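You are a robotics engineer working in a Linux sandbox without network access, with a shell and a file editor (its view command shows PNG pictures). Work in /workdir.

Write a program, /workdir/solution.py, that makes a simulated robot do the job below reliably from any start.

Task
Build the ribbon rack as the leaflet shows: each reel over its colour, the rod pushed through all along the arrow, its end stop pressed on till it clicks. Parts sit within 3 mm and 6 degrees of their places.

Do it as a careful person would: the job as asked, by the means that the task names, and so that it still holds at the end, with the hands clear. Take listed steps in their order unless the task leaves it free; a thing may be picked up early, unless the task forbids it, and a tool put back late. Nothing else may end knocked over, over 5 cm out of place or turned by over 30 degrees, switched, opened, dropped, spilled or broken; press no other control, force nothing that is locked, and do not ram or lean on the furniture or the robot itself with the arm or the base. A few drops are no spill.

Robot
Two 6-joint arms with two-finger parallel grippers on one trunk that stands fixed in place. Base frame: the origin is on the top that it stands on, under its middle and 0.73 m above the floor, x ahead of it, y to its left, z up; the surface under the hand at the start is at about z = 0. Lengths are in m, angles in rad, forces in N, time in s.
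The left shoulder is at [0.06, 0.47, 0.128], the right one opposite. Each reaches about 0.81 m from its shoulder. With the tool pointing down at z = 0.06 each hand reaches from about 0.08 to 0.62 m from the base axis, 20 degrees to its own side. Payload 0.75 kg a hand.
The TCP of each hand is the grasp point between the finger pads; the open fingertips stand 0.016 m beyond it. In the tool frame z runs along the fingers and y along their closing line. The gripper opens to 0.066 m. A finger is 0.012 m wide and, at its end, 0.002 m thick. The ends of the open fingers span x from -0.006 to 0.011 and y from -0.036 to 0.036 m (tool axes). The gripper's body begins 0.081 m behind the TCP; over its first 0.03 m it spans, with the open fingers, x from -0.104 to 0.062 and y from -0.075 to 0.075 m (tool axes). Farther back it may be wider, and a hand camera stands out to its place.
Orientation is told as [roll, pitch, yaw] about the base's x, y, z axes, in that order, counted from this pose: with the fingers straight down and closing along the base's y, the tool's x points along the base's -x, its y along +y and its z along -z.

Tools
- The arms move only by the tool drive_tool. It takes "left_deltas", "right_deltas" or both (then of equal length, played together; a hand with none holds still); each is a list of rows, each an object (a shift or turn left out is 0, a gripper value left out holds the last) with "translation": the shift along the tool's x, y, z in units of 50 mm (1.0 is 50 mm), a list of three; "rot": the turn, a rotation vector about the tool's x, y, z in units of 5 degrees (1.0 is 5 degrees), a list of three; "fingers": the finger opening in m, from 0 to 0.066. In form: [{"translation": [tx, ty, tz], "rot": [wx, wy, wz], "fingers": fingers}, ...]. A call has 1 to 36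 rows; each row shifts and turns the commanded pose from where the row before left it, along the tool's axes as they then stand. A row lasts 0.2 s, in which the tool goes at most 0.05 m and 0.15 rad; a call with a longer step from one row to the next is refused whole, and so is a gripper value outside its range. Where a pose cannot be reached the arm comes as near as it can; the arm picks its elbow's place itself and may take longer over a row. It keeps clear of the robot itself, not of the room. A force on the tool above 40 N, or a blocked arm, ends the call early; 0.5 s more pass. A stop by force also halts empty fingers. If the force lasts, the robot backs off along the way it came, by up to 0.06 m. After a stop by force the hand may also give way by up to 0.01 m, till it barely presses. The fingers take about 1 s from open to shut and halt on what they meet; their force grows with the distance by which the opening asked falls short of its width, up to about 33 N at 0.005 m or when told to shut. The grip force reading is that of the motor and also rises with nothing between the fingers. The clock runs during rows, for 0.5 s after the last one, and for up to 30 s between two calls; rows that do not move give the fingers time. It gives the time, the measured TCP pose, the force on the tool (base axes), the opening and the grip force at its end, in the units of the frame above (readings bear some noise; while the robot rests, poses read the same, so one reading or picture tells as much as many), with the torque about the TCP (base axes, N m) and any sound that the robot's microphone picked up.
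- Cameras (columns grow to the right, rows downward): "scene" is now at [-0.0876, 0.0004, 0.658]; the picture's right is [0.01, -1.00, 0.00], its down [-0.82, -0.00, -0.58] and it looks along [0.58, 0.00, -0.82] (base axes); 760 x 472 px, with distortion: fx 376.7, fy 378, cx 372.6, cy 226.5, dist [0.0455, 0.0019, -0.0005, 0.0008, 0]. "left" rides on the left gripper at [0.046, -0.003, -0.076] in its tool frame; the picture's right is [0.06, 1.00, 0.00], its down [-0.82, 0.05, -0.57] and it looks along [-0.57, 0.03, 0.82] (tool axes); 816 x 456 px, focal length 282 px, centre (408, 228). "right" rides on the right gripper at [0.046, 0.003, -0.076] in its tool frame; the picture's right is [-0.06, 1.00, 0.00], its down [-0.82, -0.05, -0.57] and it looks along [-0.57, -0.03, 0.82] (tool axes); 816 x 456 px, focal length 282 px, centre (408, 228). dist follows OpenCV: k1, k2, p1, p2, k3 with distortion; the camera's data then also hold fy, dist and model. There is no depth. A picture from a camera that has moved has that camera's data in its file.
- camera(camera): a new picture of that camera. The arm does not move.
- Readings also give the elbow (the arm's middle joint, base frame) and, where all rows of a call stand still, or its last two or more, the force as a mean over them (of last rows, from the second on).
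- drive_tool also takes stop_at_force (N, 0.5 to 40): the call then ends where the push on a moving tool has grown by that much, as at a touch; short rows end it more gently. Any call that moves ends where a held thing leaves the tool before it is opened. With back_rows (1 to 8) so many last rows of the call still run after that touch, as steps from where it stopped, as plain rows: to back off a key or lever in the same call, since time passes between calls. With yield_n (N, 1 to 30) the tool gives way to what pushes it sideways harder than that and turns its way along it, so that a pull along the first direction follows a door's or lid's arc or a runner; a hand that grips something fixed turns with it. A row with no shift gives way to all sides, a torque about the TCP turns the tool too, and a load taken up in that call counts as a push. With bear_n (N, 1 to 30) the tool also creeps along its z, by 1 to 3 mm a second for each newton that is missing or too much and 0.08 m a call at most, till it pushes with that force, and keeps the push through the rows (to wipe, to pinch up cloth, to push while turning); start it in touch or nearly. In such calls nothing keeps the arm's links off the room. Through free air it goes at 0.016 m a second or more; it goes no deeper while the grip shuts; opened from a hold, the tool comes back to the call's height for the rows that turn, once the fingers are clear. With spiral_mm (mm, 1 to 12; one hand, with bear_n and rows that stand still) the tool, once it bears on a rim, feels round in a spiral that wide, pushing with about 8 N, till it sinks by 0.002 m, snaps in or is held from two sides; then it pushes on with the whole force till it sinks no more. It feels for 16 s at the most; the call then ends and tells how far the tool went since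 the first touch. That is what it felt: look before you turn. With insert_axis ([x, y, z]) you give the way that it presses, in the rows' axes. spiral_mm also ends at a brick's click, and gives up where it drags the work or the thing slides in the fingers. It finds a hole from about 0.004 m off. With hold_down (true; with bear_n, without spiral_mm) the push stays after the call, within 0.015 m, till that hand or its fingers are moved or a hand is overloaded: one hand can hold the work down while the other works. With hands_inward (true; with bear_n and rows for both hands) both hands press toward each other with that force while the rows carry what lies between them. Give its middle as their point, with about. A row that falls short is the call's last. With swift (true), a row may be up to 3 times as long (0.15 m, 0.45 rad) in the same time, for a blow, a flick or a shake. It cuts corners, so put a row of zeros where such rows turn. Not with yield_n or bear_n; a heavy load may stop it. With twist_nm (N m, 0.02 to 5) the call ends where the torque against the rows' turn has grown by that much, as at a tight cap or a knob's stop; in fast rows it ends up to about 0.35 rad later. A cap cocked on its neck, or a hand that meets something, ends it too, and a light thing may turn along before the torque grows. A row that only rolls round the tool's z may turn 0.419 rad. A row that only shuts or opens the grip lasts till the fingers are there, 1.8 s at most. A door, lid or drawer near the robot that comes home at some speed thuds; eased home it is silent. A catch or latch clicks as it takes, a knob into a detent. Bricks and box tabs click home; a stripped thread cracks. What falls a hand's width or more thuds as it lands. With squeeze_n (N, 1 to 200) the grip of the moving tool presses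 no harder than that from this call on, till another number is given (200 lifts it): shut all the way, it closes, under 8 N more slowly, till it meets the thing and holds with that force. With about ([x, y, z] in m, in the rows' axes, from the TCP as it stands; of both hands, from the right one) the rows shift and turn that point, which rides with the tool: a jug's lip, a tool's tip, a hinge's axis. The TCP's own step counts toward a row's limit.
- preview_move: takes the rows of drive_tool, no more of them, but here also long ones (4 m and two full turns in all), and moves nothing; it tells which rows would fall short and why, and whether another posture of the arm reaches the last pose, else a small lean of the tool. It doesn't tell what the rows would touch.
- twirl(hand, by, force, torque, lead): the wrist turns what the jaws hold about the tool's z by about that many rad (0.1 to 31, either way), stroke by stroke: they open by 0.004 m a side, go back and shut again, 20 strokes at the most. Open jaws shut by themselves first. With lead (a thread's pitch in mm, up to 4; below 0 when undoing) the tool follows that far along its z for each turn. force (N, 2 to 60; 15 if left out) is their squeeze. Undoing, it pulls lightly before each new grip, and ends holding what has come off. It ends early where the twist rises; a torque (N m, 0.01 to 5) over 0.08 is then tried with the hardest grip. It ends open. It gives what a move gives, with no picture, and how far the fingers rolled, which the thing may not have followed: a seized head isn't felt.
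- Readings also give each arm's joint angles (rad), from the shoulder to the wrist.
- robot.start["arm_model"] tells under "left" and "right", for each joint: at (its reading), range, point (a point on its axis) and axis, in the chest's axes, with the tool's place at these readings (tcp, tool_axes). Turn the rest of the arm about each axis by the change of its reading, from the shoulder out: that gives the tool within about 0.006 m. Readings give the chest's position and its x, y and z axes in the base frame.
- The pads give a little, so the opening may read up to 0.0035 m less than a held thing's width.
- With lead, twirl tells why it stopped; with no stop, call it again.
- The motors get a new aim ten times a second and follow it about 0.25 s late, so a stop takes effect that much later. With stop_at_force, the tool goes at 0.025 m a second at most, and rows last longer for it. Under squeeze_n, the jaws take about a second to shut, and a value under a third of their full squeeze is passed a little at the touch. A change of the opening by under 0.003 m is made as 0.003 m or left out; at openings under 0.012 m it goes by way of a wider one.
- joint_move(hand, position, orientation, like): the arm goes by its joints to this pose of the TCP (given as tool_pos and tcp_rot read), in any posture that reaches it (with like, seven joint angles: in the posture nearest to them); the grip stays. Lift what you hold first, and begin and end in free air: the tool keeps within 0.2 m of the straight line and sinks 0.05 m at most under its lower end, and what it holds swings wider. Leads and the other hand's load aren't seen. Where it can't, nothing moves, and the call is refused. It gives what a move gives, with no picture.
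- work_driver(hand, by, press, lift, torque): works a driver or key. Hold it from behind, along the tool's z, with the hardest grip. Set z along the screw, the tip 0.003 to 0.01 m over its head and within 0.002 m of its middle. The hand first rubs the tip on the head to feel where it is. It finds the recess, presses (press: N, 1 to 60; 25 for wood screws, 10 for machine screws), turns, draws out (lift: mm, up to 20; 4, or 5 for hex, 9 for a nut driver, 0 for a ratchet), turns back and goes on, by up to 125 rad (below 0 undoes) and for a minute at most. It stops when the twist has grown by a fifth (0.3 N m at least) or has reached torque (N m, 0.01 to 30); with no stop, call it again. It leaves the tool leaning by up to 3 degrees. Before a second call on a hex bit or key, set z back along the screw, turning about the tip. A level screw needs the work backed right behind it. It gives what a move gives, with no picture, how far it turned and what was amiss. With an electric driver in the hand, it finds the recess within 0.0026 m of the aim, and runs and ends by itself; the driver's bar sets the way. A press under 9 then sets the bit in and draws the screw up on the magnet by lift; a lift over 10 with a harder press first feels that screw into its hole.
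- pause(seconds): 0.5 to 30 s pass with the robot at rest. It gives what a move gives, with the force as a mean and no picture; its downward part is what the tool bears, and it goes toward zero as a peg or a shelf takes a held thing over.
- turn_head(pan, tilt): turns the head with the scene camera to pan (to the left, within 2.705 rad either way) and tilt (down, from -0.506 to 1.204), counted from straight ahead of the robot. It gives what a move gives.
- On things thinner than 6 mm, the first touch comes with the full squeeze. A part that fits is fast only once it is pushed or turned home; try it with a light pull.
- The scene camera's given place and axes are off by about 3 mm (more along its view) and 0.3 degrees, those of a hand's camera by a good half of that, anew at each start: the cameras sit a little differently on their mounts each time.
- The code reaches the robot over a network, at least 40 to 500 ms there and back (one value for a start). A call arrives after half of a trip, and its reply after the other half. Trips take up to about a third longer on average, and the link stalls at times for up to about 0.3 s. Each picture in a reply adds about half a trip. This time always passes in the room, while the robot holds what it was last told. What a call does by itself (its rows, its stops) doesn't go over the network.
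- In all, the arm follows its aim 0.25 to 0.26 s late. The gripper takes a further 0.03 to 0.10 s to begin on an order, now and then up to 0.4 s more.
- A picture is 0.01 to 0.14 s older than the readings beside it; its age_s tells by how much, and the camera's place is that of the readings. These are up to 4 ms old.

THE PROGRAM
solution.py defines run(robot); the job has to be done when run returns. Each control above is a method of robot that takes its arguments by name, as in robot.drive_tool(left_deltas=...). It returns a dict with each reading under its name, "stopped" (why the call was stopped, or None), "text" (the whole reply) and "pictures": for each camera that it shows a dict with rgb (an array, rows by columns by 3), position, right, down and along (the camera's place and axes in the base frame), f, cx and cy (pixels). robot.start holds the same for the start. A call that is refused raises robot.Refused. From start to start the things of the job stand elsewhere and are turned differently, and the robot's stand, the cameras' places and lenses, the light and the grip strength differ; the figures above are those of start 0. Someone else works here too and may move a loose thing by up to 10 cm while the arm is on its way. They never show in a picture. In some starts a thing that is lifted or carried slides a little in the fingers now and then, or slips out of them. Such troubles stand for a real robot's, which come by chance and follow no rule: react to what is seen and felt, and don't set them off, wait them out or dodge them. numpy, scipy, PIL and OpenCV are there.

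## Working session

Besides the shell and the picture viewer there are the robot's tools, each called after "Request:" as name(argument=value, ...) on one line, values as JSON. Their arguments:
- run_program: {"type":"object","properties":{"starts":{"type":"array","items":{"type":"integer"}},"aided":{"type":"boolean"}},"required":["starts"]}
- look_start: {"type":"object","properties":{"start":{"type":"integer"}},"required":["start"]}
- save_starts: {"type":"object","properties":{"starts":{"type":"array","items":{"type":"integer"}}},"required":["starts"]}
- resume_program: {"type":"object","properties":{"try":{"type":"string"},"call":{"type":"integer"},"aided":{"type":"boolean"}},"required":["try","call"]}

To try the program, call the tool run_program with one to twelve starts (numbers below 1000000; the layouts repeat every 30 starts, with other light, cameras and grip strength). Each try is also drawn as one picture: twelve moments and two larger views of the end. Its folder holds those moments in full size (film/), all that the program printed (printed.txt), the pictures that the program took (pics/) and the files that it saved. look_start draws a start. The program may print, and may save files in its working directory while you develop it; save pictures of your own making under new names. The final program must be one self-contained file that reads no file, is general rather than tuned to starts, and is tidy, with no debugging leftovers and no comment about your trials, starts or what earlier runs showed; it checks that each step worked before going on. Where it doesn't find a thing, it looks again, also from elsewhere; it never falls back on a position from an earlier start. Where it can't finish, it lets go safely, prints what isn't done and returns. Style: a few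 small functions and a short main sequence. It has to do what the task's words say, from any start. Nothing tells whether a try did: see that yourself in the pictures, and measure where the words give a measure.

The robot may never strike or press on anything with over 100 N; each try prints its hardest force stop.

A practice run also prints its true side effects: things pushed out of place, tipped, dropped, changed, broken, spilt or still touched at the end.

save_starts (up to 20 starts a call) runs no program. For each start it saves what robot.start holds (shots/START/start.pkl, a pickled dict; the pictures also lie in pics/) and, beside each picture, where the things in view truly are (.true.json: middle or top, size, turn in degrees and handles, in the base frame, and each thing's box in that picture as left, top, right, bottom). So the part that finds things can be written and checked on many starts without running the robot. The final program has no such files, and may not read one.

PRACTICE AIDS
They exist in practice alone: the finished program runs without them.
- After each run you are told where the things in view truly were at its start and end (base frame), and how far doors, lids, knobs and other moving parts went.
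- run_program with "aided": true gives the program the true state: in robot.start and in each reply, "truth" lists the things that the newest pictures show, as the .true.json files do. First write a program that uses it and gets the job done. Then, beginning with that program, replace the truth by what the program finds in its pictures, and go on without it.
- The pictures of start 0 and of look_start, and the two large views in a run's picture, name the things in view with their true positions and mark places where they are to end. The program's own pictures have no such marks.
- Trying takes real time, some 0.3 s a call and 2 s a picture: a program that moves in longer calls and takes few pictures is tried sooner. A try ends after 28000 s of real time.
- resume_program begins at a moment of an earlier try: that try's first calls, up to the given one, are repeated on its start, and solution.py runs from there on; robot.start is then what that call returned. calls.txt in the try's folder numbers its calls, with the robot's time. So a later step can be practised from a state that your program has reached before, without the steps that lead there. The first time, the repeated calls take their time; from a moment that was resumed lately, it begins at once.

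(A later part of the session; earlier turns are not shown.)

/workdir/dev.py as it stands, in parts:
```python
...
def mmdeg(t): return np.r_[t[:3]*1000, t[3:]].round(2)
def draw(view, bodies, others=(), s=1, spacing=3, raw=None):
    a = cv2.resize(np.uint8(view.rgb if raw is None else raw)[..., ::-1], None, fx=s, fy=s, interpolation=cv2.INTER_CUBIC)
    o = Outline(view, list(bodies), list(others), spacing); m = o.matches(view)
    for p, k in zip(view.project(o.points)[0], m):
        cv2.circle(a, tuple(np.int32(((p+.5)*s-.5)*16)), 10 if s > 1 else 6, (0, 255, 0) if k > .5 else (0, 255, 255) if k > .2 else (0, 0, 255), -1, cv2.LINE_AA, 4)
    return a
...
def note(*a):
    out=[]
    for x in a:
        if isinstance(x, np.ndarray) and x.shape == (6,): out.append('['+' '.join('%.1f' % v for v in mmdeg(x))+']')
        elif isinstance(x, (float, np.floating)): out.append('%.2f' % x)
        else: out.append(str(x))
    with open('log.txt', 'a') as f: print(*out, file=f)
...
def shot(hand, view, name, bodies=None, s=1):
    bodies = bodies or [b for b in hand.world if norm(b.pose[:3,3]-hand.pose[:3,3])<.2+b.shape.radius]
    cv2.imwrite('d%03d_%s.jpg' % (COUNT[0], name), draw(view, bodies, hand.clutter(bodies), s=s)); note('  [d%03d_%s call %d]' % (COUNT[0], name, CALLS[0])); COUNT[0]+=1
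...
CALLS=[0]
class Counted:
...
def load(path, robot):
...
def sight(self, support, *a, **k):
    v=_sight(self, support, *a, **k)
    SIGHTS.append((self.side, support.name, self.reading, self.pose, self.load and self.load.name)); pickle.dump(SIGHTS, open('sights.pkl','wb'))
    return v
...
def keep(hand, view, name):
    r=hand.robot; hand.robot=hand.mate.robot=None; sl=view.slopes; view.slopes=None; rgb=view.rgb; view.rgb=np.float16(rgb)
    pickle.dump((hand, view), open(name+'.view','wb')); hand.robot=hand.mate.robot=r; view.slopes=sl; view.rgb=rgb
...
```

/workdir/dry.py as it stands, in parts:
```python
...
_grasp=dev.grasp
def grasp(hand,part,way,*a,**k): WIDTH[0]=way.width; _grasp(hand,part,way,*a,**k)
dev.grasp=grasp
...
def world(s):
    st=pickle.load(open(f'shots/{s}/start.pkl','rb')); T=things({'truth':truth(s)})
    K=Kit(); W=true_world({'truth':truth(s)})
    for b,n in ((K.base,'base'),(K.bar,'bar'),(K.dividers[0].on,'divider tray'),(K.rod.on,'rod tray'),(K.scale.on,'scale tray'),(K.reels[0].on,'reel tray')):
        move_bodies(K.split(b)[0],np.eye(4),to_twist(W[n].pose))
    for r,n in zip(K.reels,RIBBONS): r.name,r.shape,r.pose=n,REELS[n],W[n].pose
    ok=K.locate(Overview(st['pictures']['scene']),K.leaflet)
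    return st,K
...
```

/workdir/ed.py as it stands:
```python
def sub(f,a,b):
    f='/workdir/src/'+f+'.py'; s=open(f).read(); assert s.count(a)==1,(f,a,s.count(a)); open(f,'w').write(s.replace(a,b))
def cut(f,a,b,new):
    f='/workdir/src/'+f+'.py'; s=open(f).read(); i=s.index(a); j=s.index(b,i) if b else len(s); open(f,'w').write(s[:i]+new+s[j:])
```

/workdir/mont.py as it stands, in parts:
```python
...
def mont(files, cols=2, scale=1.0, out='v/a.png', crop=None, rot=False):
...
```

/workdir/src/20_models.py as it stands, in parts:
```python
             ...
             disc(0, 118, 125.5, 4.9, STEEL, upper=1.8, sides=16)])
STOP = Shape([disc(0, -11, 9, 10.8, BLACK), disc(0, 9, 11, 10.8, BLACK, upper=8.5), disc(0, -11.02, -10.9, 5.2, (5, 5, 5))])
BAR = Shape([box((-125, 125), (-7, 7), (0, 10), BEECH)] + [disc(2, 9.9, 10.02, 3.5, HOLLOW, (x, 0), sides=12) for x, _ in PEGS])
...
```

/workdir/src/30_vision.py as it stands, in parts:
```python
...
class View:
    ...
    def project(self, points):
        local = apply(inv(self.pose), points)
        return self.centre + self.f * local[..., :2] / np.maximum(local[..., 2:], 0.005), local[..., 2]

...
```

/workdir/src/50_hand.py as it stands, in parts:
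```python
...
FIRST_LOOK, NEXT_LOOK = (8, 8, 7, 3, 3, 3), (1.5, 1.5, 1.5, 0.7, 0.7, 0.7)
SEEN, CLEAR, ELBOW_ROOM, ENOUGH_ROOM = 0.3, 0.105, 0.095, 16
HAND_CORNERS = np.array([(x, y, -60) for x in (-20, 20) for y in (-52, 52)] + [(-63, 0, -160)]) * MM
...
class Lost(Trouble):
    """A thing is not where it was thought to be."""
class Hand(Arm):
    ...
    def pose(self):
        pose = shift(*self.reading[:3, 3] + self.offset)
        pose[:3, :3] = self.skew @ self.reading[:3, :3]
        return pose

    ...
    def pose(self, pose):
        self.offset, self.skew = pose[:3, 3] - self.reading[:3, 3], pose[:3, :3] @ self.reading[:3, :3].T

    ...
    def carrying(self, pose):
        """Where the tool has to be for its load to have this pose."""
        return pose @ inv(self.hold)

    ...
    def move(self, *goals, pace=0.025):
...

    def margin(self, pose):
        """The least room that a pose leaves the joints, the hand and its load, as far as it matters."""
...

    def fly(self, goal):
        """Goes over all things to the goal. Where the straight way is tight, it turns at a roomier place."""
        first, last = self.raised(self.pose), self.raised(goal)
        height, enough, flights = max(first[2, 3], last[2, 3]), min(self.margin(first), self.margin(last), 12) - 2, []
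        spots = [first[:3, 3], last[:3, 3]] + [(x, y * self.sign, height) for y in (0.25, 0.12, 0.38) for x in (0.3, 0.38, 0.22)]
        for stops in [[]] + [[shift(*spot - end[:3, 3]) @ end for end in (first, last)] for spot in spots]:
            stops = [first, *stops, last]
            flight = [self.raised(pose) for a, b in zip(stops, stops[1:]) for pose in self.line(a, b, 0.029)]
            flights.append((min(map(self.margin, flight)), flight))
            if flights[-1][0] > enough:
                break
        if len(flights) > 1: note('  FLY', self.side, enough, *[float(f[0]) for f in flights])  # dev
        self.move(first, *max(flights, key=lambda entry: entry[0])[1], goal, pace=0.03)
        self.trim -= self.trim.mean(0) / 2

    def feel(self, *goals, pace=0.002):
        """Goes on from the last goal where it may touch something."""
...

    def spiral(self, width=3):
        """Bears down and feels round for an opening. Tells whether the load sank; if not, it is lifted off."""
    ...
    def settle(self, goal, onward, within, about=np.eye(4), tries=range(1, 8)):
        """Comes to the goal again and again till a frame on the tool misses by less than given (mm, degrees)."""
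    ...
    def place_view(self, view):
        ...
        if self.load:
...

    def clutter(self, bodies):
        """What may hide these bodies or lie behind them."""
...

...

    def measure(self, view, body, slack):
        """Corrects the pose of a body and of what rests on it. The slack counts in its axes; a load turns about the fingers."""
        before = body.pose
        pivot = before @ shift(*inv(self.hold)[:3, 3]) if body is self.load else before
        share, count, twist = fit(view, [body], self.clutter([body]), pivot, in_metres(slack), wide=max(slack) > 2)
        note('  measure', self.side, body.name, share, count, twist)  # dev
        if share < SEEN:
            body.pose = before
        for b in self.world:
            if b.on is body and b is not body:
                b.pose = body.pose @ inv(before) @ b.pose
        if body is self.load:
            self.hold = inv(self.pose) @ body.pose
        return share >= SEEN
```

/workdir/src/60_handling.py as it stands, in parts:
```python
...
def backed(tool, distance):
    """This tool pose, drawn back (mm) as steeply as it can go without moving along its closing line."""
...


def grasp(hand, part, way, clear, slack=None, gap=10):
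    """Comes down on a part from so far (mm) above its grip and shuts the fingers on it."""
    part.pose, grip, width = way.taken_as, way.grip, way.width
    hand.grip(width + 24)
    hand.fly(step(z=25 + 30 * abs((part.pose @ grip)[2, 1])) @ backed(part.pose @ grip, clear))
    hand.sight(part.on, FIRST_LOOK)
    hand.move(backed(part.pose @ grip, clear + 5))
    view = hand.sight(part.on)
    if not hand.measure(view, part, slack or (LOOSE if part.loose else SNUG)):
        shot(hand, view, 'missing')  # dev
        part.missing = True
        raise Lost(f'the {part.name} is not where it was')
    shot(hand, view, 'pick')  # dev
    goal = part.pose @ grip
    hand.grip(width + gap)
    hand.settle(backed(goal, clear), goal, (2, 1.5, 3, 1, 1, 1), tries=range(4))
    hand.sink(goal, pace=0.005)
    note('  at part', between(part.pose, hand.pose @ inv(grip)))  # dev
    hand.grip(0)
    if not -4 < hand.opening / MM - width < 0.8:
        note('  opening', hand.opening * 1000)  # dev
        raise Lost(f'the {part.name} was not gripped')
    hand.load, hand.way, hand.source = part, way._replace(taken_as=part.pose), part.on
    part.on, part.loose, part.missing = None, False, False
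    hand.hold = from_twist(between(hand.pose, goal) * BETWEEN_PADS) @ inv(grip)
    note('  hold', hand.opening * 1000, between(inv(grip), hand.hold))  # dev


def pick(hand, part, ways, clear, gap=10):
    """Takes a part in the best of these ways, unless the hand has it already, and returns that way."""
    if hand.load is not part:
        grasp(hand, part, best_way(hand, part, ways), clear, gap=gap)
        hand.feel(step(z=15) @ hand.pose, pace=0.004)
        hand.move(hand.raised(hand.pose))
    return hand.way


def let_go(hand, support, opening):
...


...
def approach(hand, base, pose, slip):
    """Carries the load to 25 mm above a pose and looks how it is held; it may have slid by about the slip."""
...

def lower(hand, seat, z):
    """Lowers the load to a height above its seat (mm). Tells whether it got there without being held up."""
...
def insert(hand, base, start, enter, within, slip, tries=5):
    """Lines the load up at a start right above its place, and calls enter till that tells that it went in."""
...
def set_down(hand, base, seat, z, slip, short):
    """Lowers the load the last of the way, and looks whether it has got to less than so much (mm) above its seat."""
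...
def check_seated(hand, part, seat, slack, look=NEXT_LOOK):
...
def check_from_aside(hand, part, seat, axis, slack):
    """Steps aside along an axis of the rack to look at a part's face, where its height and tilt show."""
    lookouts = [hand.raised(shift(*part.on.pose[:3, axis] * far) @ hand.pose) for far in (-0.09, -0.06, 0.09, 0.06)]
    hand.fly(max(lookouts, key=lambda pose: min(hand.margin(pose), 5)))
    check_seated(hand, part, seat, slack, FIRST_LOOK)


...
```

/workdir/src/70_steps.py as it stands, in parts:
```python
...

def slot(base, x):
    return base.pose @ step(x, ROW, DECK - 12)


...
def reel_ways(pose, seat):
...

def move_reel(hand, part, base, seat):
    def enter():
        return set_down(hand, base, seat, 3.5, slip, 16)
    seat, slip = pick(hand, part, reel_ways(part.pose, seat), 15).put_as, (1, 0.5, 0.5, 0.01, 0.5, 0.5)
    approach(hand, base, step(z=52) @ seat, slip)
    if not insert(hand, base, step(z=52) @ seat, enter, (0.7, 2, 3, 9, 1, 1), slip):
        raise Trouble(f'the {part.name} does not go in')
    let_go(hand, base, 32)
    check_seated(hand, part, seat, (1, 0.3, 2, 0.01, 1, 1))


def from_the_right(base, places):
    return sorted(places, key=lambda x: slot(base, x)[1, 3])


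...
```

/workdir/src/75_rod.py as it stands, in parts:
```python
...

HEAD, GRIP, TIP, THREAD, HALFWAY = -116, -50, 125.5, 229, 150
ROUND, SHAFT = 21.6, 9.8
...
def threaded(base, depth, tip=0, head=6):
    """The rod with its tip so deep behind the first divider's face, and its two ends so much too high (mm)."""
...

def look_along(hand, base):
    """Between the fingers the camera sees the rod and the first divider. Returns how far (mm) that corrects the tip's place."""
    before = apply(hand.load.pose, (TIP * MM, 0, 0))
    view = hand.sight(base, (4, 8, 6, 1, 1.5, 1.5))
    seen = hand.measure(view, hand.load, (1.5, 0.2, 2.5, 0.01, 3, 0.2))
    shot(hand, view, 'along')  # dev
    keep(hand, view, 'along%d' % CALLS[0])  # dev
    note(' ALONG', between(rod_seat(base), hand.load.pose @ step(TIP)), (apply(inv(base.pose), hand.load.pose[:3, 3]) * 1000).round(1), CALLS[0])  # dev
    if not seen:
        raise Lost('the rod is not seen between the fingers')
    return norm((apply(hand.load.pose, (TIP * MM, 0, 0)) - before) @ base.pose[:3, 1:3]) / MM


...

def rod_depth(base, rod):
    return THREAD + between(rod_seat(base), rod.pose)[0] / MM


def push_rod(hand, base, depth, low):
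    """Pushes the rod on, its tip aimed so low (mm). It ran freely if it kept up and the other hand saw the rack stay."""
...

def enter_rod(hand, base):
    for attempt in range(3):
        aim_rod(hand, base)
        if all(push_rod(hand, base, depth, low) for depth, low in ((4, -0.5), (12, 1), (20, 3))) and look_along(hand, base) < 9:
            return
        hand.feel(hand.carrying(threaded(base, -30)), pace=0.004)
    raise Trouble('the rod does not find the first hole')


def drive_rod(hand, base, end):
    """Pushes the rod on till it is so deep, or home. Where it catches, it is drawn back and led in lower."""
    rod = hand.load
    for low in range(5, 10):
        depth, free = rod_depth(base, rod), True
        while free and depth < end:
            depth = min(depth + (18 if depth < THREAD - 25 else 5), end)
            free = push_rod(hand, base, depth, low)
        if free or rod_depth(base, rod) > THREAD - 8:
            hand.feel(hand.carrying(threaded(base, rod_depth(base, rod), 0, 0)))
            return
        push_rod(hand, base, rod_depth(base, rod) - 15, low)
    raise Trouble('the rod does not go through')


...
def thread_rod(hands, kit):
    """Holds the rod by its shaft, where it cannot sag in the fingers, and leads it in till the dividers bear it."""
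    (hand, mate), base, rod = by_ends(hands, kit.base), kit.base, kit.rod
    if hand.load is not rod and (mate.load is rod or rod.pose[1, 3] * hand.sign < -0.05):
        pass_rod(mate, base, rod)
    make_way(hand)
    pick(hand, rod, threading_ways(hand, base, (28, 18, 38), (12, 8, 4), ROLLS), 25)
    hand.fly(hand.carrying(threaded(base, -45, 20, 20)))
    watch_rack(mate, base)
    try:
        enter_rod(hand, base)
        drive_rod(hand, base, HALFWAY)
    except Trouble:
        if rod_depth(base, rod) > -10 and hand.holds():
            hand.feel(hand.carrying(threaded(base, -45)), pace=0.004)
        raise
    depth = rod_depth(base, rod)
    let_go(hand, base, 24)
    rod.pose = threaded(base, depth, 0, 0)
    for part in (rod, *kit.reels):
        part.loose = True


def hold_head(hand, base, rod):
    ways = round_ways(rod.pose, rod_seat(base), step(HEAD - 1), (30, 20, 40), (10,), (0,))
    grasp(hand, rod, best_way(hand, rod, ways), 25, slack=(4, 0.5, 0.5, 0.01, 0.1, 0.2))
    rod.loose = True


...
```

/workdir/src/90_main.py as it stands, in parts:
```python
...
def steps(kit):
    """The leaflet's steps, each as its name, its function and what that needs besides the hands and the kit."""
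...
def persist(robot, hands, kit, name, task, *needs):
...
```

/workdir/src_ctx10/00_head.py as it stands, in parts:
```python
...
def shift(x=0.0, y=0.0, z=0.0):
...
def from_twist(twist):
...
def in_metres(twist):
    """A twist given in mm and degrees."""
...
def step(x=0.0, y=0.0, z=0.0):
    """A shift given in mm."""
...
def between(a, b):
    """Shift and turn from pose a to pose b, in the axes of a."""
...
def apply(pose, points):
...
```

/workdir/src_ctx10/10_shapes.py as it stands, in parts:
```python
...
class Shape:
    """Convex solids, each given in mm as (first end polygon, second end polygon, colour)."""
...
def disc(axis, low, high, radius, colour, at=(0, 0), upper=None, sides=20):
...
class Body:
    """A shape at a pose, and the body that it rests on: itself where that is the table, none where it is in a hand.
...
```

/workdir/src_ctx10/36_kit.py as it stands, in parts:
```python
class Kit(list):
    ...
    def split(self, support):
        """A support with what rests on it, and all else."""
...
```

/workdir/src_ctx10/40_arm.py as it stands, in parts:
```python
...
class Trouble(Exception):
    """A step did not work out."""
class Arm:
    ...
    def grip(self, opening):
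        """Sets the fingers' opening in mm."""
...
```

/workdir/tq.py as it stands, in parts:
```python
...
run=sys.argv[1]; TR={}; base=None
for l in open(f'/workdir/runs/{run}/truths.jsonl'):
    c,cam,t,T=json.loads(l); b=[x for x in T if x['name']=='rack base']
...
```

View /workdir/v/a.png

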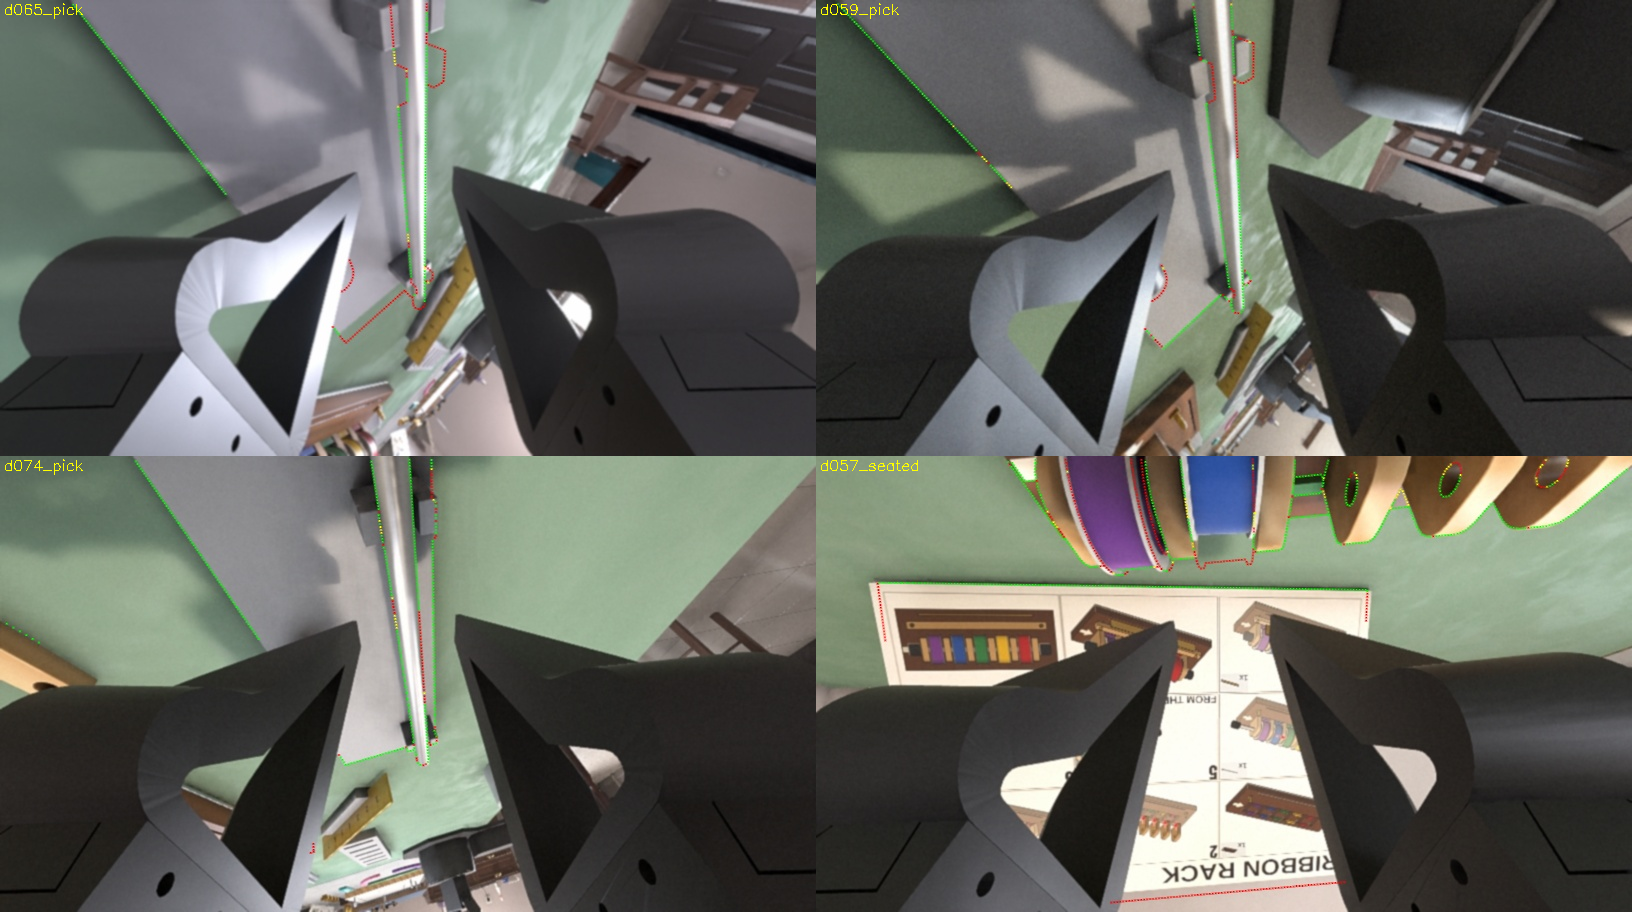

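```bash
cd /workdir; cp -r src src_ctx11; cat t45.py; ls runs/*/along*.view | wc -l; cat src/10_shapes.py | sed -n 1,90p
```

```text
from dev import *
import dev
dev.note=lambda *a: print(*[mmdeg(x) if isinstance(x,np.ndarray) and x.shape==(6,) else round(x,2) if isinstance(x,float) else x for x in a])
dev.shot=lambda *a,**k: None
ims=[]
for f in sys.argv[1:]:
    hand,view=pickle.load(open(f,'rb')); view.rgb=np.float32(view.rgb); base=hand.world.base; rod=hand.load
    hand.picture=lambda: view
    print(f, 'before', mmdeg(between(rod_seat(base), rod.pose@step(TIP))))
    t=time.time()
    try: hand.sight(base, (6,10,7,1,1.5,1.5))
    except Lost as e: print(e)
    hand.measure(view, rod, (1.5,.2,2.5,.01,2,.2))
    print('  tip', mmdeg(between(rod_seat(base), rod.pose@step(TIP))), 'centre', (apply(inv(base.pose), rod.pose[:3,3])*1000).round(1), round(time.time()-t,1))
    bodies=[b for b in hand.world if b.on is base]+[rod]
    a=draw(view,bodies,hand.clutter(bodies),s=3,spacing=2)
    p=view.project(apply(rod.pose,[(0.1255,0,0)]))[0][0].astype(int)*3
    ims.append(a[max(p[1]-330,0):p[1]+200,p[0]-180:p[0]+180])
cv2.imwrite('v/a.png',np.hstack([i[:min(j.shape[0] for j in ims)] for i in ims]))
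34


# ---------------------------------------------------------------- shapes

class Shape:
    """Convex solids, each given in mm as (first end polygon, second end polygon, colour)."""

    def __init__(self, solids):
        normals, offsets, ends, faces, owners, starts = [], [], [], [], [], []
        for index, (a, b, _) in enumerate(solids):
            a, b = np.array(a) * MM, np.array(b) * MM
            a2, b2, first, count = np.roll(a, -1, 0), np.roll(b, -1, 0), len(normals), len(a)
            normal = np.vstack([np.cross(b2 - a, b - a2), np.cross(a, a2).sum(0), np.cross(b, b2).sum(0)])
            normal /= norm(normal, axis=1, keepdims=True)
            on_face = np.vstack([a, a[0], b[0]])
            normal *= np.sign(((on_face - (a + b).mean(0) / 2) * normal).sum(1))[:, None]
            starts.append(first)
            normals += list(normal)
            offsets += list((normal * on_face).sum(1))
            for i in range(count):
                ends += [(a[i], b[i]), (a[i], a2[i]), (b[i], b2[i])]
                faces += [(first + i, first + other) for other in ((i - 1) % count, count, count + 1)]
                owners += [index] * 3
        self.normals, self.offsets, self.starts = np.float32(normals), np.float32(offsets), starts
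        self.ends, self.faces, self.owners = np.array(ends), np.array(faces), np.array(owners)
        self.colours = np.array([solid[2] for solid in solids], float)
        self.corners = self.ends[:, 0]
        self.radius = norm(self.ends, axis=2).max()

    def silhouette(self, eye):
        facing = self.normals @ eye > self.offsets
        rim = facing[self.faces[:, 0]] != facing[self.faces[:, 1]]
        return self.ends[rim], self.owners[rim]

    def cast(self, eye, rays):
        """Depth of the first solid on each ray, its index and the index of its face."""
        depth, (solid, face) = np.full(len(rays), np.inf), np.zeros((2, len(rays)), int)
        near = norm(np.cross(rays, eye), axis=1) < self.radius * norm(rays, axis=1)
        slope = np.float32(rays[near]) @ self.normals.T + np.float32(1e-12)
        cut = np.float32(self.offsets - self.normals @ eye) / slope
        enter = np.maximum.reduceat(np.where(slope < 0, cut, -np.inf), self.starts, axis=1)
        leave = np.minimum.reduceat(np.where(slope > 0, cut, np.inf), self.starts, axis=1)
        enter[(enter >= leave) | (enter < 0)] = np.inf
        depth[near], solid[near] = enter.min(1), enter.argmin(1)
        face[near] = abs(cut - depth[near, None]).argmin(1)
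        return depth, solid, face


def prism(axis, low, high, polygon, colour, upper=None):
    ends = (polygon, low), (polygon if upper is None else upper, high)
    return (*(np.insert(np.array(p, float), axis, at, axis=1) for p, at in ends), colour)


def box(x, y, z, colour):
    return prism(2, *z, [(x[0], y[0]), (x[1], y[0]), (x[1], y[1]), (x[0], y[1])], colour)


def disc(axis, low, high, radius, colour, at=(0, 0), upper=None, sides=20):
    angles = np.arange(sides) * 2 * np.pi / sides
    ring = np.c_[np.cos(angles), np.sin(angles)] * (1 + 3.3 / sides ** 2)
    return prism(axis, low, high, ring * radius + at, colour, ring * (upper or radius) + at)


def spots(half, radius, colour, at=(0, 0), sides=20):
    """Round marks on the two faces of a part that is twice so thick along x."""
    return [disc(0, *around(side * half, 0.02), radius, colour, at, sides=sides) for side in (-1, 1)]


def around(middle, half):
    return middle - half, middle + half


class Body:
    """A shape at a pose, and the body that it rests on: itself where that is the table, none where it is in a hand.

    The pose of a loose body is known only roughly, so it is no landmark. A missing one has to be searched for.
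    """
    loose = missing = False

    def __init__(self, name, shape, pose, on=None):
        self.name, self.shape, self.pose, self.on = name, shape, pose, on or self

    def distance(self, points):
        """About how far the nearest of these points is from the body."""
        beyond = apply(inv(self.pose), points) @ self.shape.normals.T - self.shape.offsets
        return np.maximum.reduceat(beyond, self.shape.starts, axis=1).min()
```

```bash
cd /workdir; cat > t46.py <<'E'
from dev import *
import dev
dev.note=lambda *a: None
dev.shot=lambda *a,**k: None
L=float(sys.argv[1])
TIPS=Shape([disc(0, -125.5, L, 4.9, UNKNOWN, sides=16), disc(0, L, 118, 4.9, STEEL, sides=16), disc(0, 118, 125.5, 4.9, STEEL, upper=1.8, sides=16)])
ims=[]
for f in sorted(glob.glob('runs/05[678]*/along*.view')):
    hand,view=pickle.load(open(f,'rb')); view.rgb=np.float32(view.rgb); base=hand.world.base; rod=hand.load
    if rod_depth(base,rod)>-5: continue
    hand.picture=lambda: view
    run=f.split('/')[1]; c=int(f.split('along')[1][:-5]); T=None
    for l in open(f'runs/{run}/truths.jsonl'):
        if l.startswith('[%d,'%c): T=json.loads(l)[3]
    before=hand.pose
    bodies=[b for b in hand.world if b.on is base and not b.loose]; copies=[Body(b.name,b.shape,b.pose) for b in bodies]
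    pivot=hand.pose.copy(); pivot[:3,:3]=base.pose[:3,:3]
    share,count,twist=fit(view,copies,hand.clutter(bodies),pivot,in_metres((12,6,6,1,1.5,1.5)))
    hand.pose=inv(pivot@from_twist(twist)@inv(pivot))@hand.pose; hand.place_view(view)
    hand.hold=inv(hand.way.grip); hand.place_view(view)
    tip=Body('tip',TIPS,rod.pose); piv=rod.pose@shift(*inv(hand.hold)[:3,3])
    s2,c2,t2=fit(view,[tip],hand.clutter([rod]),piv,in_metres((.01,.01,.01,.01,3,.4)))
    rod.pose=tip.pose
    print(f[5:], 'base %.2f %d'%(share,count), mmdeg(twist)[:3], 'tip %.2f %d'%(s2,c2), mmdeg(t2)[4:], 'at', mmdeg(between(threaded(base,0,0,0)@step(TIP), rod.pose@step(TIP)))[:3])
    a=draw(view,bodies+[tip],hand.clutter(bodies+[rod]),s=3,spacing=2)
    p=view.project(apply(rod.pose,[(0.1255,0,0)]))[0][0].astype(int)*3
    a=np.pad(a,((300,300),(0,0),(0,0)))[p[1]+300-190:p[1]+300+170,p[0]-115:p[0]+115].copy(); cv2.putText(a,run[-2:]+' %d'%c,(3,14),0,.5,(0,255,255),1); ims.append(a)
mont(ims,8)
E
python3 t46.py 70
```

```text
057_start72/along696.view base 0.58 81 [ 3.17 -0.31  1.24] tip 0.98 13 [-2.63  0.05] at [-27.23  10.16  -8.84]
057_start72/along698.view base 0.57 88 [0.63 0.1  0.58] tip 0.98 12 [-2.6   0.03] at [ -6.98  -2.91 -15.12]
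057_start72/along707.view base 0.49 79 [-1.07  0.32 -1.19] tip 0.98 12 [-2.59  0.05] at [-4.76  0.17 -0.24]
058_start66/along626.view base 0.62 151 [ 0.47 -1.04 -0.08] tip 0.92 17 [0.05 0.38] at [-30.82  10.63 -10.9 ]
058_start66/along628.view base 0.60 113 [-0.05  0.16 -0.9 ] tip 0.85 17 [0.09 0.31] at [-13.76   5.18 -10.07]
058_start67/along595.view base 0.56 118 [10.59 -1.76  2.31] tip 0.65 15 [ 1.39 -0.09] at [-22.6    2.04 -16.17]
058_start67/along597.view base 0.52 138 [12.5  -1.61  2.59] tip 0.79 17 [ 1.34 -0.11] at [  0.28   2.5  -18.35]
058_start67/along625.view base 0.56 115 [1.57 0.04 0.51] tip 0.58 17 [ 0.36 -0.13] at [-32.11   1.21 -11.36]
058_start67/along627.view base 0.57 173 [12.87 -2.33  4.22] tip 0.58 17 [ 0.43 -0.13] at [ -0.1   -2.05 -22.25]
058_start67/along629.view base 0.51 147 [11.64 -0.68  0.51] tip 0.59 17 [ 0.47 -0.15] at [ -1.34  -1.02 -19.98]
058_start67/along685.view base 0.56 106 [ 2.53 -0.52  0.95] tip 0.61 20 [-3.73 -0.03] at [-29.22   2.63  -0.43]
058_start67/along687.view base 0.55 174 [ 7.21 -1.15  1.62] tip 0.61 19 [-3.73 -0.03] at [ -4.47   3.26 -20.12]
058_start67/along689.view base 0.62 152 [ 3.71 -0.66  1.36] tip 0.62 20 [-3.83 -0.17] at [ -6.77  -0.2  -16.27]
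058_start68/along636.view base 0.54 169 [ 0.22 -0.45 -0.08] tip 0.99 16 [-1.41  0.69] at [-36.48   6.41 -11.76]
058_start68/along638.view base 0.56 147 [-0.09  0.41 -0.59] tip 0.99 18 [-1.37  0.76] at [-16.31   3.48  -4.07]
058_start68/along640.view base 0.63 142 [-0.28 -0.72 -0.28] tip 0.99 19 [-1.32  0.76] at [-17.49   2.65 -10.21]
058_start68/along700.view base 0.60 157 [-0.05 -0.09  0.79] tip 0.99 21 [-4.66 -0.5 ] at [-36.75   1.93  -4.49]
058_start68/along702.view base 0.54 170 [ 0.1  -0.04  0.21] tip 0.94 21 [-4.64 -0.46] at [-36.34  14.04  -6.03]
058_start68/along704.view base 0.66 143 [-0.2  -0.21  0.48] tip 0.97 21 [-4.62 -0.5 ] at [-38.99 -12.68   0.38]
058_start68/along706.view base 0.52 184 [-0.11 -0.09 -0.25] tip 0.99 21 [-4.61 -0.48] at [-36.03  11.77  -1.12]
058_start68/along708.view base 0.71 141 [-0.42 -0.01 -0.19] tip 0.98 21 [-4.6  -0.47] at [-37.2  -13.55   0.99]
058_start68/along710.view base 0.55 190 [ 0.19  0.13 -0.33] tip 1.00 21 [-4.6  -0.47] at [-36.18  13.41  -1.63]
058_start68/along712.view base 0.69 143 [-0.47 -0.52  0.81] tip 0.98 21 [-4.55 -0.43] at [-36.2  -12.91   0.8 ]
058_start68/along714.view base 0.58 180 [0.1  0.06 0.04] tip 1.00 21 [-4.55 -0.43] at [-36.15  11.42  -1.1 ]
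058_start68/along727.view base 0.60 141 [ 0.14 -0.19  0.28] tip 0.98 19 [-4.   -0.31] at [-36.39  -2.9    1.31]
058_start68/along729.view base 0.49 237 [0.06 0.26 0.36] tip 0.99 19 [-4.34 -0.36] at [-15.05   2.44 -11.17]
058_start68/along731.view base 0.49 240 [-0.02 -0.06  0.1 ] tip 0.99 19 [-4.35 -0.35] at [-14.35   2.81  -8.55]
```

View /workdir/v/a.png

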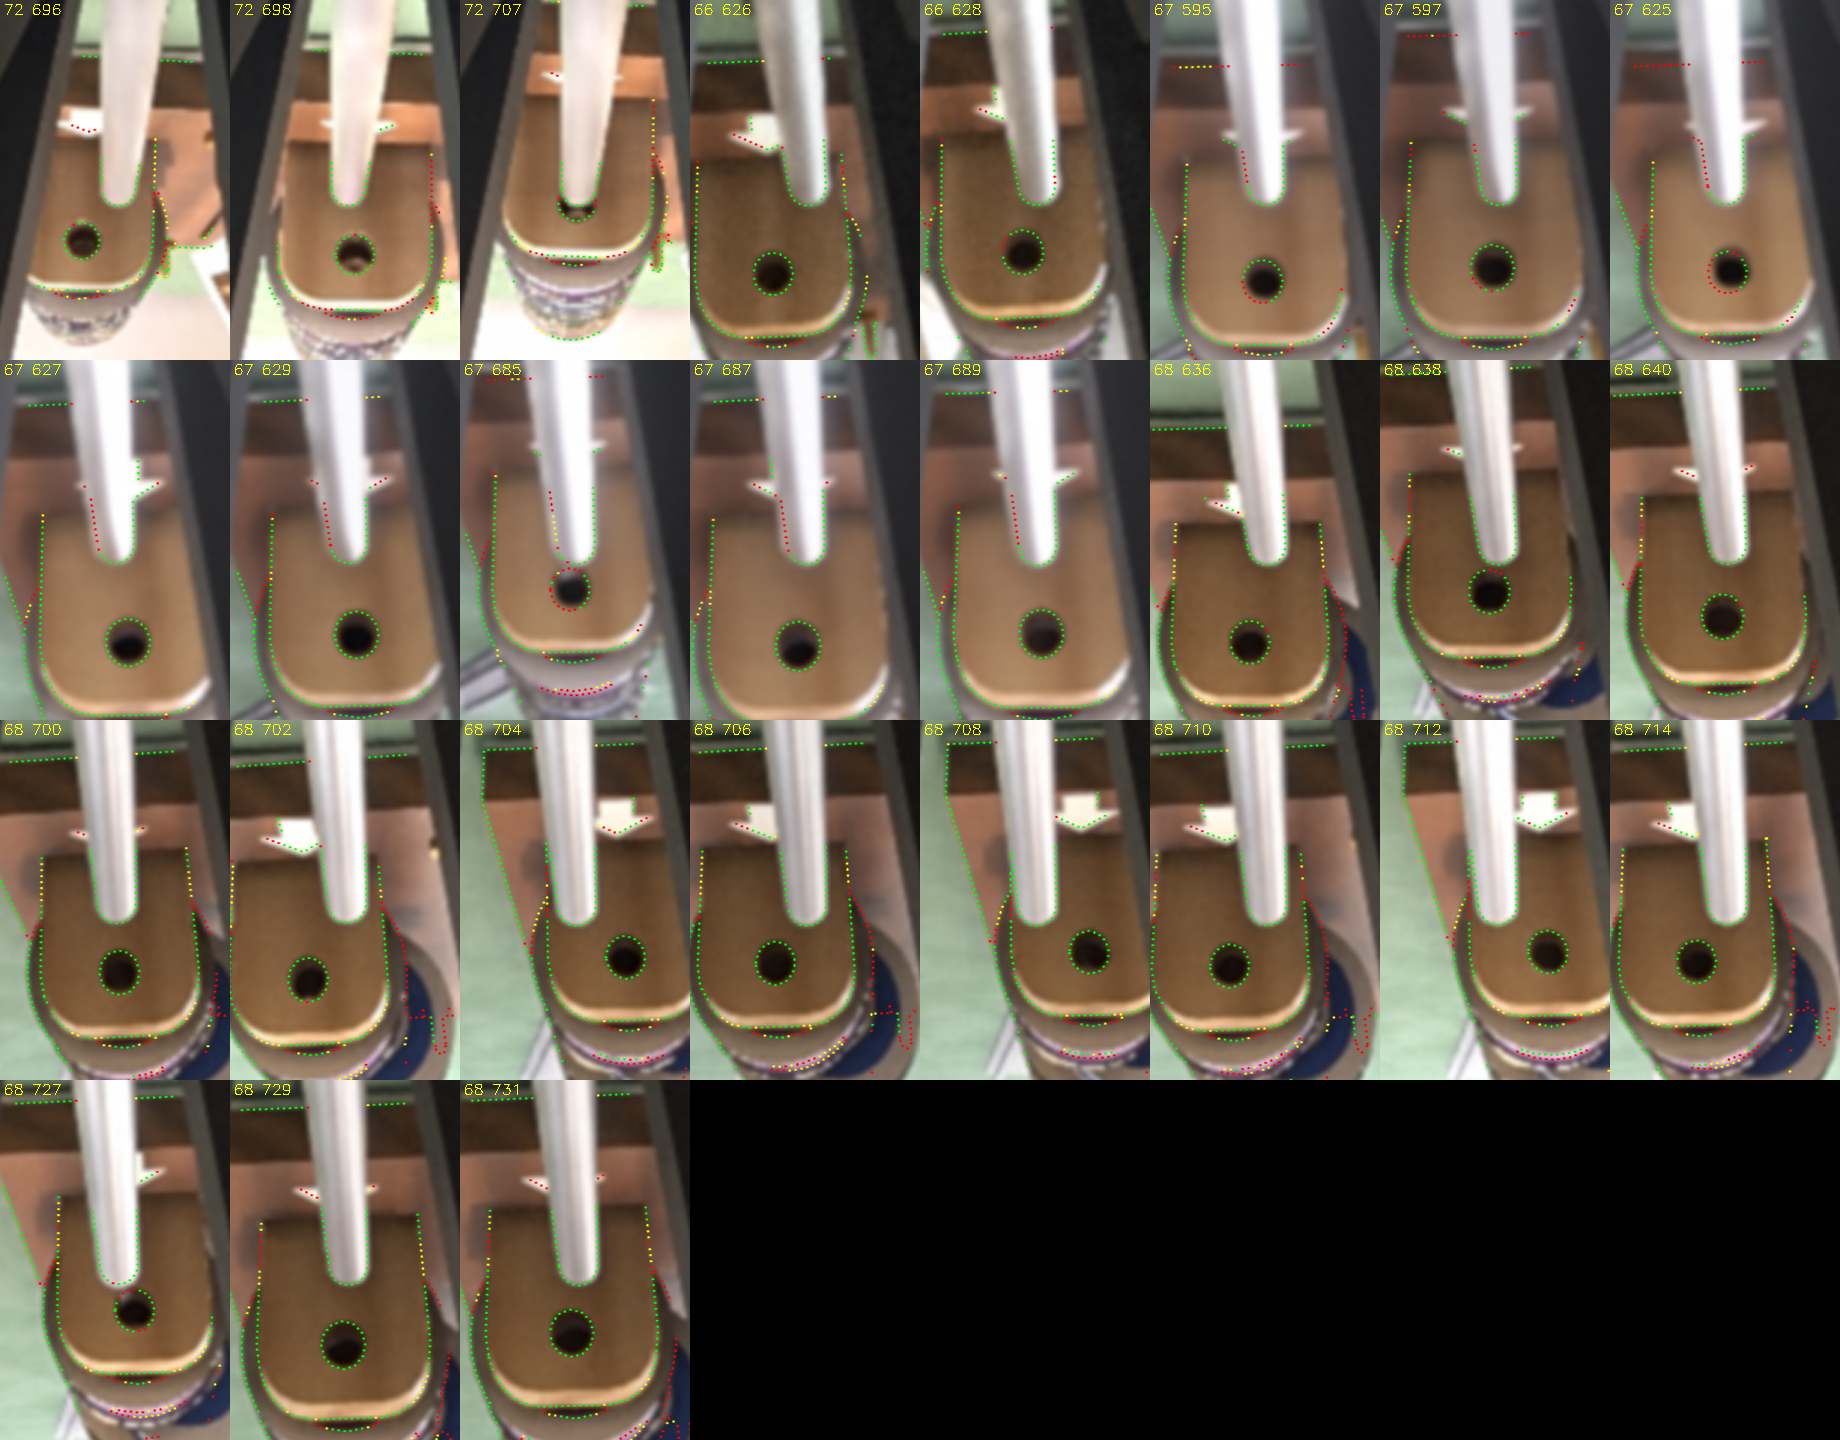

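```bash
cd /workdir; grep -h TROUBLE runs/0[45]*/log.txt | sed 's/divider [0-9]/divider/; s/[a-z]* reel/reel/g' | sort | uniq -c | sort -rn | head -30; cat > e1.py <<'E'
from ed import *
sub('20_models', """STOP = Shape(""", """ROD_TIP = Shape([disc(0, -125.5, 70, 4.9, UNKNOWN, sides=16), disc(0, 70, 118, 4.9, STEEL, sides=16),
                 disc(0, 118, 125.5, 4.9, STEEL, upper=1.8, sides=16)])
STOP = Shape(""")
sub('50_hand', "SEEN, CLEAR, ELBOW_ROOM, ENOUGH_ROOM = 0.3, 0.105, 0.095, 16", "SEEN, SURE, CLEAR, ELBOW_ROOM, ENOUGH_ROOM = 0.3, 0.6, 0.105, 0.095, 16")
cut('50_hand', "    def measure(self, view, body, slack):", "        if share < SEEN:\n            body.pose = before", '''    def measure(self, view, body, *slacks):
        """Corrects the pose of a body and of what rests on it, going on to the next slack where the fit is poor.

        A slack counts in the body's axes; a load turns about the fingers.
        """
        before = body.pose
        for slack in slacks:
            pivot = body.pose @ shift(*inv(self.hold)[:3, 3]) if body is self.load else body.pose
            share, count, twist = fit(view, [body], self.clutter([body]), pivot, in_metres(slack), wide=max(slack) > 2)
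            note('  measure', self.side, body.name, share, count, twist)  # dev
            if share > SURE:
                break
''')
E
cat ed.py
```

```text
     36 TROUBLE divider the divider does not go in
      9 TROUBLE reel the reel does not go in
      6 TROUBLE pushing the rod home the rod is not where it was
      6 TROUBLE end stop the end stop was not gripped
      3 TROUBLE scale b the scale does not sit right
      3 TROUBLE pushing the rod home the rod was not gripped
      2 TROUBLE threading the rod the rod does not go through
      2 TROUBLE scale the right arm was stopped: stopped in row 1 (right hand): the arm was blocked (hand on something outside); the commanded pose is now the measured one
      2 TROUBLE scale b the scale does not go into the groove
      2 TROUBLE reel the reel is not where it was
      2 TROUBLE reel the reel does not sit right
      2 TROUBLE guide bar the right arm was stopped: stopped in row 16 (right hand): the arm was blocked (upper arm on something outside); the commanded pose is now the measured one
      2 TROUBLE guide bar the right arm finds no way to reach the guide bar and its place
      2 TROUBLE guide bar the guide bar does not go onto the pegs
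      1 X TROUBLE the divider is not where it was
      1 TROUBLE threading the rod the rod is not seen between the fingers
      1 TROUBLE threading the rod the first hole is not found
      1 TROUBLE scale the scale does not sit right
      1 TROUBLE scale the scale does not go into the groove
      1 TROUBLE scale the right arm was stopped: stopped in row 4 (right hand): the held thing left the tool; the commanded pose is now the measured one
      1 TROUBLE scale the right arm was stopped: stopped in row 12 (right hand): the force on the tool passed its limit at 46 N (the readings are from after the stop); the commanded pose is now the measured one
      1 TROUBLE scale the right arm was stopped: stopped in row 12 (right hand): the force on the tool passed its limit at 40 N (the readings are from after the stop); the commanded pose is now the measured one
      1 TROUBLE scale the right arm cannot reach [0.135 0.011 0.068]
      1 TROUBLE scale the left arm was stopped: stopped in row 4 (left hand): the held thing left the tool; the commanded pose is now the measured one
      1 TROUBLE reel the base is not where it was
      1 TROUBLE pushing the rod home the left arm finds no way to reach the rod and its place
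      1 TROUBLE guide bar the right arm was stopped: stopped in row 18 (right hand): the arm was blocked (upper arm on something outside); the commanded pose is now the measured one
      1 TROUBLE guide bar the right arm was stopped: stopped in row 17 (right hand): the arm was blocked (upper arm on something outside); the commanded pose is now the measured one
      1 TROUBLE guide bar the right arm was stopped: stopped in row 15 (right hand): the held thing left the tool; the commanded pose is now the measured one
      1 TROUBLE guide bar the right arm was stopped: stopped in row 11 (right hand): the held thing left the tool; the commanded pose is now the measured one
def sub(f,a,b):
    f='/workdir/src/'+f+'.py'; s=open(f).read(); assert s.count(a)==1,(f,a,s.count(a)); open(f,'w').write(s.replace(a,b))
def cut(f,a,b,new):
    f='/workdir/src/'+f+'.py'; s=open(f).read(); i=s.index(a); j=s.index(b,i) if b else len(s); open(f,'w').write(s[:i]+new+s[j:])
```

```bash
cd /workdir; cat > e1.py <<'E'
from ed import *
sub('20_models', """STOP = Shape(""", """ROD_TIP = Shape([disc(0, -125.5, 70, 4.9, UNKNOWN, sides=16), disc(0, 70, 118, 4.9, STEEL, sides=16),
                 disc(0, 118, 125.5, 4.9, STEEL, upper=1.8, sides=16)])
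STOP = Shape(""")
sub('50_hand', "SEEN, CLEAR, ELBOW_ROOM, ENOUGH_ROOM = 0.3, 0.105, 0.095, 16", "SEEN, SURE, CLEAR, ELBOW_ROOM, ENOUGH_ROOM = 0.3, 0.55, 0.105, 0.095, 16")
cut('50_hand', "    def measure(self, view, body, slack):", "        if share < SEEN:\n            body.pose = before", '''    def measure(self, view, body, slacks):
        """Corrects the pose of a body and of what rests on it, within one slack or, where that fits poorly, the next.

        A slack counts in the body's axes; a load turns about the fingers.
        """
        before = body.pose
        for slack in np.atleast_2d(slacks):
            pivot = body.pose @ shift(*inv(self.hold)[:3, 3]) if body is self.load else body.pose
            share, count, twist = fit(view, [body], self.clutter([body]), pivot, in_metres(slack), wide=max(slack) > 2)
            note('  measure', self.side, body.name, share, count, twist)  # dev
            if share > SURE:
                break
''')
sub('50_hand', '''    def fly(self, goal):''', '''    def roomy(self, poses, enough):
        """The first of these poses that leaves enough room, or else the one that leaves most."""
        return max(poses, key=lambda pose: min(self.margin(pose), enough))

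    def fly(self, goal):''')
cut('60_handling', "def grasp(", "    hand.sight(part.on, FIRST_LOOK)", '''def grasp(hand, part, way, clear, slack=None, gap=10, peek=0):
    """Comes down on a part from so far (mm) above its grip and shuts the fingers on it, after a peek from along its x."""
    part.pose, grip, width = way.taken_as, way.grip, way.width
    above = step(z=25 + 30 * abs((part.pose @ grip)[2, 1]))
    hand.grip(width + 24)
    hand.fly(hand.roomy([above @ backed(part.pose @ step(x) @ grip, clear) for x in (peek, peek / 2, 0)], 2))
''')
sub('60_handling', '''    hand.grip(0)
    if not -4 <''', '''    hand.grip(0)
    for rise in (1.5, 3, 4.5):
        if hand.opening / MM > width + 0.8:
            note('  opening', hand.opening * 1000, 'rise', rise)  # dev
            hand.grip(width + gap)
            hand.feel(step(z=rise) @ goal, pace=0.0005)
            hand.grip(0)
    if not -4 <''')
sub('60_handling', "def pick(hand, part, ways, clear, gap=10):", "def pick(hand, part, ways, clear, **manner):")
sub('60_handling', "clear, gap=gap)", "clear, **manner)")
sub('60_handling', "    hand.fly(max(lookouts, key=lambda pose: min(hand.margin(pose), 5)))", "    hand.fly(hand.roomy(lookouts, 5))")
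cut('70_steps', "def move_reel(", "def from_the_right", '''def move_reel(hand, part, base, seat):
    def enter():
        return (lower(hand, seat, 39) or hand.spiral(2)) and set_down(hand, base, seat, 3.5, REEL_SLIP, 16)
    seat = pick(hand, part, reel_ways(part.pose, seat), 15).put_as
    approach(hand, base, step(z=52) @ seat, REEL_SLIP)
    if not insert(hand, base, step(z=52) @ seat, enter, (0.7, 2, 3, 9, 1, 1), REEL_SLIP, tries=3):
        raise Trouble(f'the {part.name} does not go in')
    let_go(hand, base, 32)
    check_seated(hand, part, seat, [(1, 0.3, 2, 0.01, 1, 1), (1, 9, 4, 0.01, 1, 1)])


''')
sub('70_steps', "def slot(base, x):", "REEL_SLIP = (1, 0.5, 0.5, 0.01, 0.5, 0.5), (1, 8, 8, 0.01, 0.5, 0.5)\n\n\ndef slot(base, x):")
sub('70_steps', "reels\n\nREEL_SLIP", "reels\n\nREEL_SLIP")
sub('75_rod', "-116, -50, 125.5, 229, 150", "-116, -46, 125.5, 229, 135")
cut('75_rod', "def look_along(", "def rod_depth(", '''def look_along(hand, base, depth, low):
    """Holds the tip so far (mm) below the first hole, where the camera sees both between the fingers; else from aside."""
    rod = hand.load
    for aside in (0, 12, -12):
        hand.move(hand.carrying(threaded(base, depth, -low, 6 - low) @ step(y=aside)), pace=0.008)
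        try:
            view, rod.shape = hand.sight(base, (10, 7, 8, 1, 1.5, 1.5)), ROD_TIP
        except Lost:
            continue
        seen, rod.shape = hand.measure(view, rod, (0.01, 0.01, 0.01, 0.01, 3, 0.4)), ROD
        shot(hand, view, 'along')  # dev
        keep(hand, view, 'along%d' % CALLS[0])  # dev
        note(' ALONG', between(threaded(base, 0, 0, 0) @ step(TIP), rod.pose @ step(TIP)), (apply(inv(base.pose), rod.pose[:3, 3]) * 1000).round(1), CALLS[0])  # dev
        if seen:
            return
    raise Lost('the first hole is not found')


def touch_divider(hand, base):
    """Feels for the first divider's face below the hole, which tells how far the rod stands out from the fingers."""
    for depth in range(-25, 36, 5):
        hand.feel(hand.carrying(threaded(base, depth, -14, -8)))
        reached = rod_depth(base, hand.load)
        note(' TRIAL', depth, reached, hand.force, CALLS[0])  # dev
        if reached < depth - 5:
            hand.hold = hand.hold @ step(2 - reached)
            return
    raise Lost('the first divider is not felt')


''')
cut('75_rod', "def enter_rod(", "def drive_rod(", '''def enter_rod(hand, base):
    for attempt in range(3):
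        look_along(hand, base, -45, 6)
        look_along(hand, base, -30, 14)
        touch_divider(hand, base)
        for _ in range(2):
            look_along(hand, base, -11, 8)
        start, onward = (hand.carrying(threaded(base, depth, 0.5)) for depth in (-9, 0))
        hand.settle(start, onward, (3, 1, 1, 9, 0.6, 0.6), hand.hold @ step(TIP))
        note(' START rod', attempt, between(threaded(base, 0, 0, 0) @ step(TIP), hand.load.pose @ step(TIP)), CALLS[0])  # dev
        if all(push_rod(hand, base, depth, low) for depth, low in ((4, 0), (10, 1), (16, 2))) and rod_depth(base, hand.load) > 10:
            return
        hand.feel(hand.carrying(threaded(base, -30)), pace=0.004)
    raise Trouble('the rod does not find the first hole')


''')
sub('75_rod', "(12, 8, 4), ROLLS), 25)", "(12, 8, 4), ROLLS), 25, peek=-60)")
sub('75_rod', "slack=(4, 0.5, 0.5, 0.01, 0.1, 0.2))", "slack=[(x, 0.5, 0.5, 0.01, 0.1, 0.2) for x in (4, 12)])")
sub('75_rod', "hand.fly(hand.carrying(threaded(base, -45, 20, 20)))", "hand.fly(hand.carrying(threaded(base, -50, 20, 20)))")
E
python3 e1.py; cat > solution.py <<'E'
import sys; sys.path.insert(0,'/workdir')
from dev import *
import dev
def run(robot):
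    robot = Counted(robot)
    kit, hands = load('/workdir/runs/058_start64/red_reel.state', robot)
    for name,*r in steps(kit)[10:14]: persist(robot,hands,kit,name,*r)
E
grep -n "SAVED" runs/058_start6[78]/log.txt | cut -c1-100 | grep -v divider; grep "SAVED end" runs/058_start66/log.txt
```

```text
runs/058_start67/log.txt:317:SAVED purple reel after call 312 time 632.40
runs/058_start67/log.txt:370:SAVED purple reel trouble1 after call 364 time 719.80
runs/058_start67/log.txt:401:SAVED blue reel after call 386 time 779.10
runs/058_start67/log.txt:470:SAVED green reel after call 449 time 881.60
runs/058_start67/log.txt:542:SAVED yellow reel after call 513 time 988.20
runs/058_start67/log.txt:576:SAVED red reel after call 544 time 1041.10
runs/058_start67/log.txt:610:SAVED threading the rod after call 573 time 1086.10
runs/058_start67/log.txt:650:SAVED threading the rod trouble1 after call 612 time 1159.20
runs/058_start67/log.txt:717:SAVED threading the rod trouble2 after call 672 time 1279.60
runs/058_start67/log.txt:777:SAVED pushing the rod home after call 728 time 1388.50
runs/058_start67/log.txt:785:SAVED pushing the rod home trouble1 after call 738 time 1397.30
runs/058_start67/log.txt:831:SAVED end stop after call 793 time 1507.60
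runs/058_start67/log.txt:903:SAVED guide bar after call 874 time 1634.20
runs/058_start67/log.txt:944:SAVED scale after call 912 time 1721.70
runs/058_start68/log.txt:298:SAVED purple reel after call 296 time 672.40
runs/058_start68/log.txt:382:SAVED blue reel after call 367 time 809.80
runs/058_start68/log.txt:518:SAVED blue reel trouble1 after call 466 time 1016.70
runs/058_start68/log.txt:549:SAVED green reel after call 488 time 1087.60
runs/058_start68/log.txt:618:SAVED yellow reel after call 550 time 1211.60
runs/058_start68/log.txt:652:SAVED red reel after call 580 time 1272.90
runs/058_start68/log.txt:686:SAVED threading the rod after call 610 time 1327.10
runs/058_start68/log.txt:767:SAVED threading the rod trouble1 after call 687 time 1483.30
runs/058_start68/log.txt:807:SAVED threading the rod trouble2 after call 714 time 1560.40
runs/058_start68/log.txt:879:SAVED pushing the rod home after call 782 time 1714.10
runs/058_start68/log.txt:926:SAVED end stop after call 834 time 1796.90
runs/058_start68/log.txt:1009:SAVED guide bar after call 922 time 1960.70
runs/058_start68/log.txt:1053:SAVED scale after call 960 time 2040.60
SAVED end stop after call 701 time 1210.40
SAVED end stop trouble1 after call 714 time 1224.60
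SAVED end stop trouble2 after call 736 time 1270.30
SAVED end stop trouble3 after call 758 time 1317.00
SAVED end stop trouble4 after call 780 time 1364.80
```

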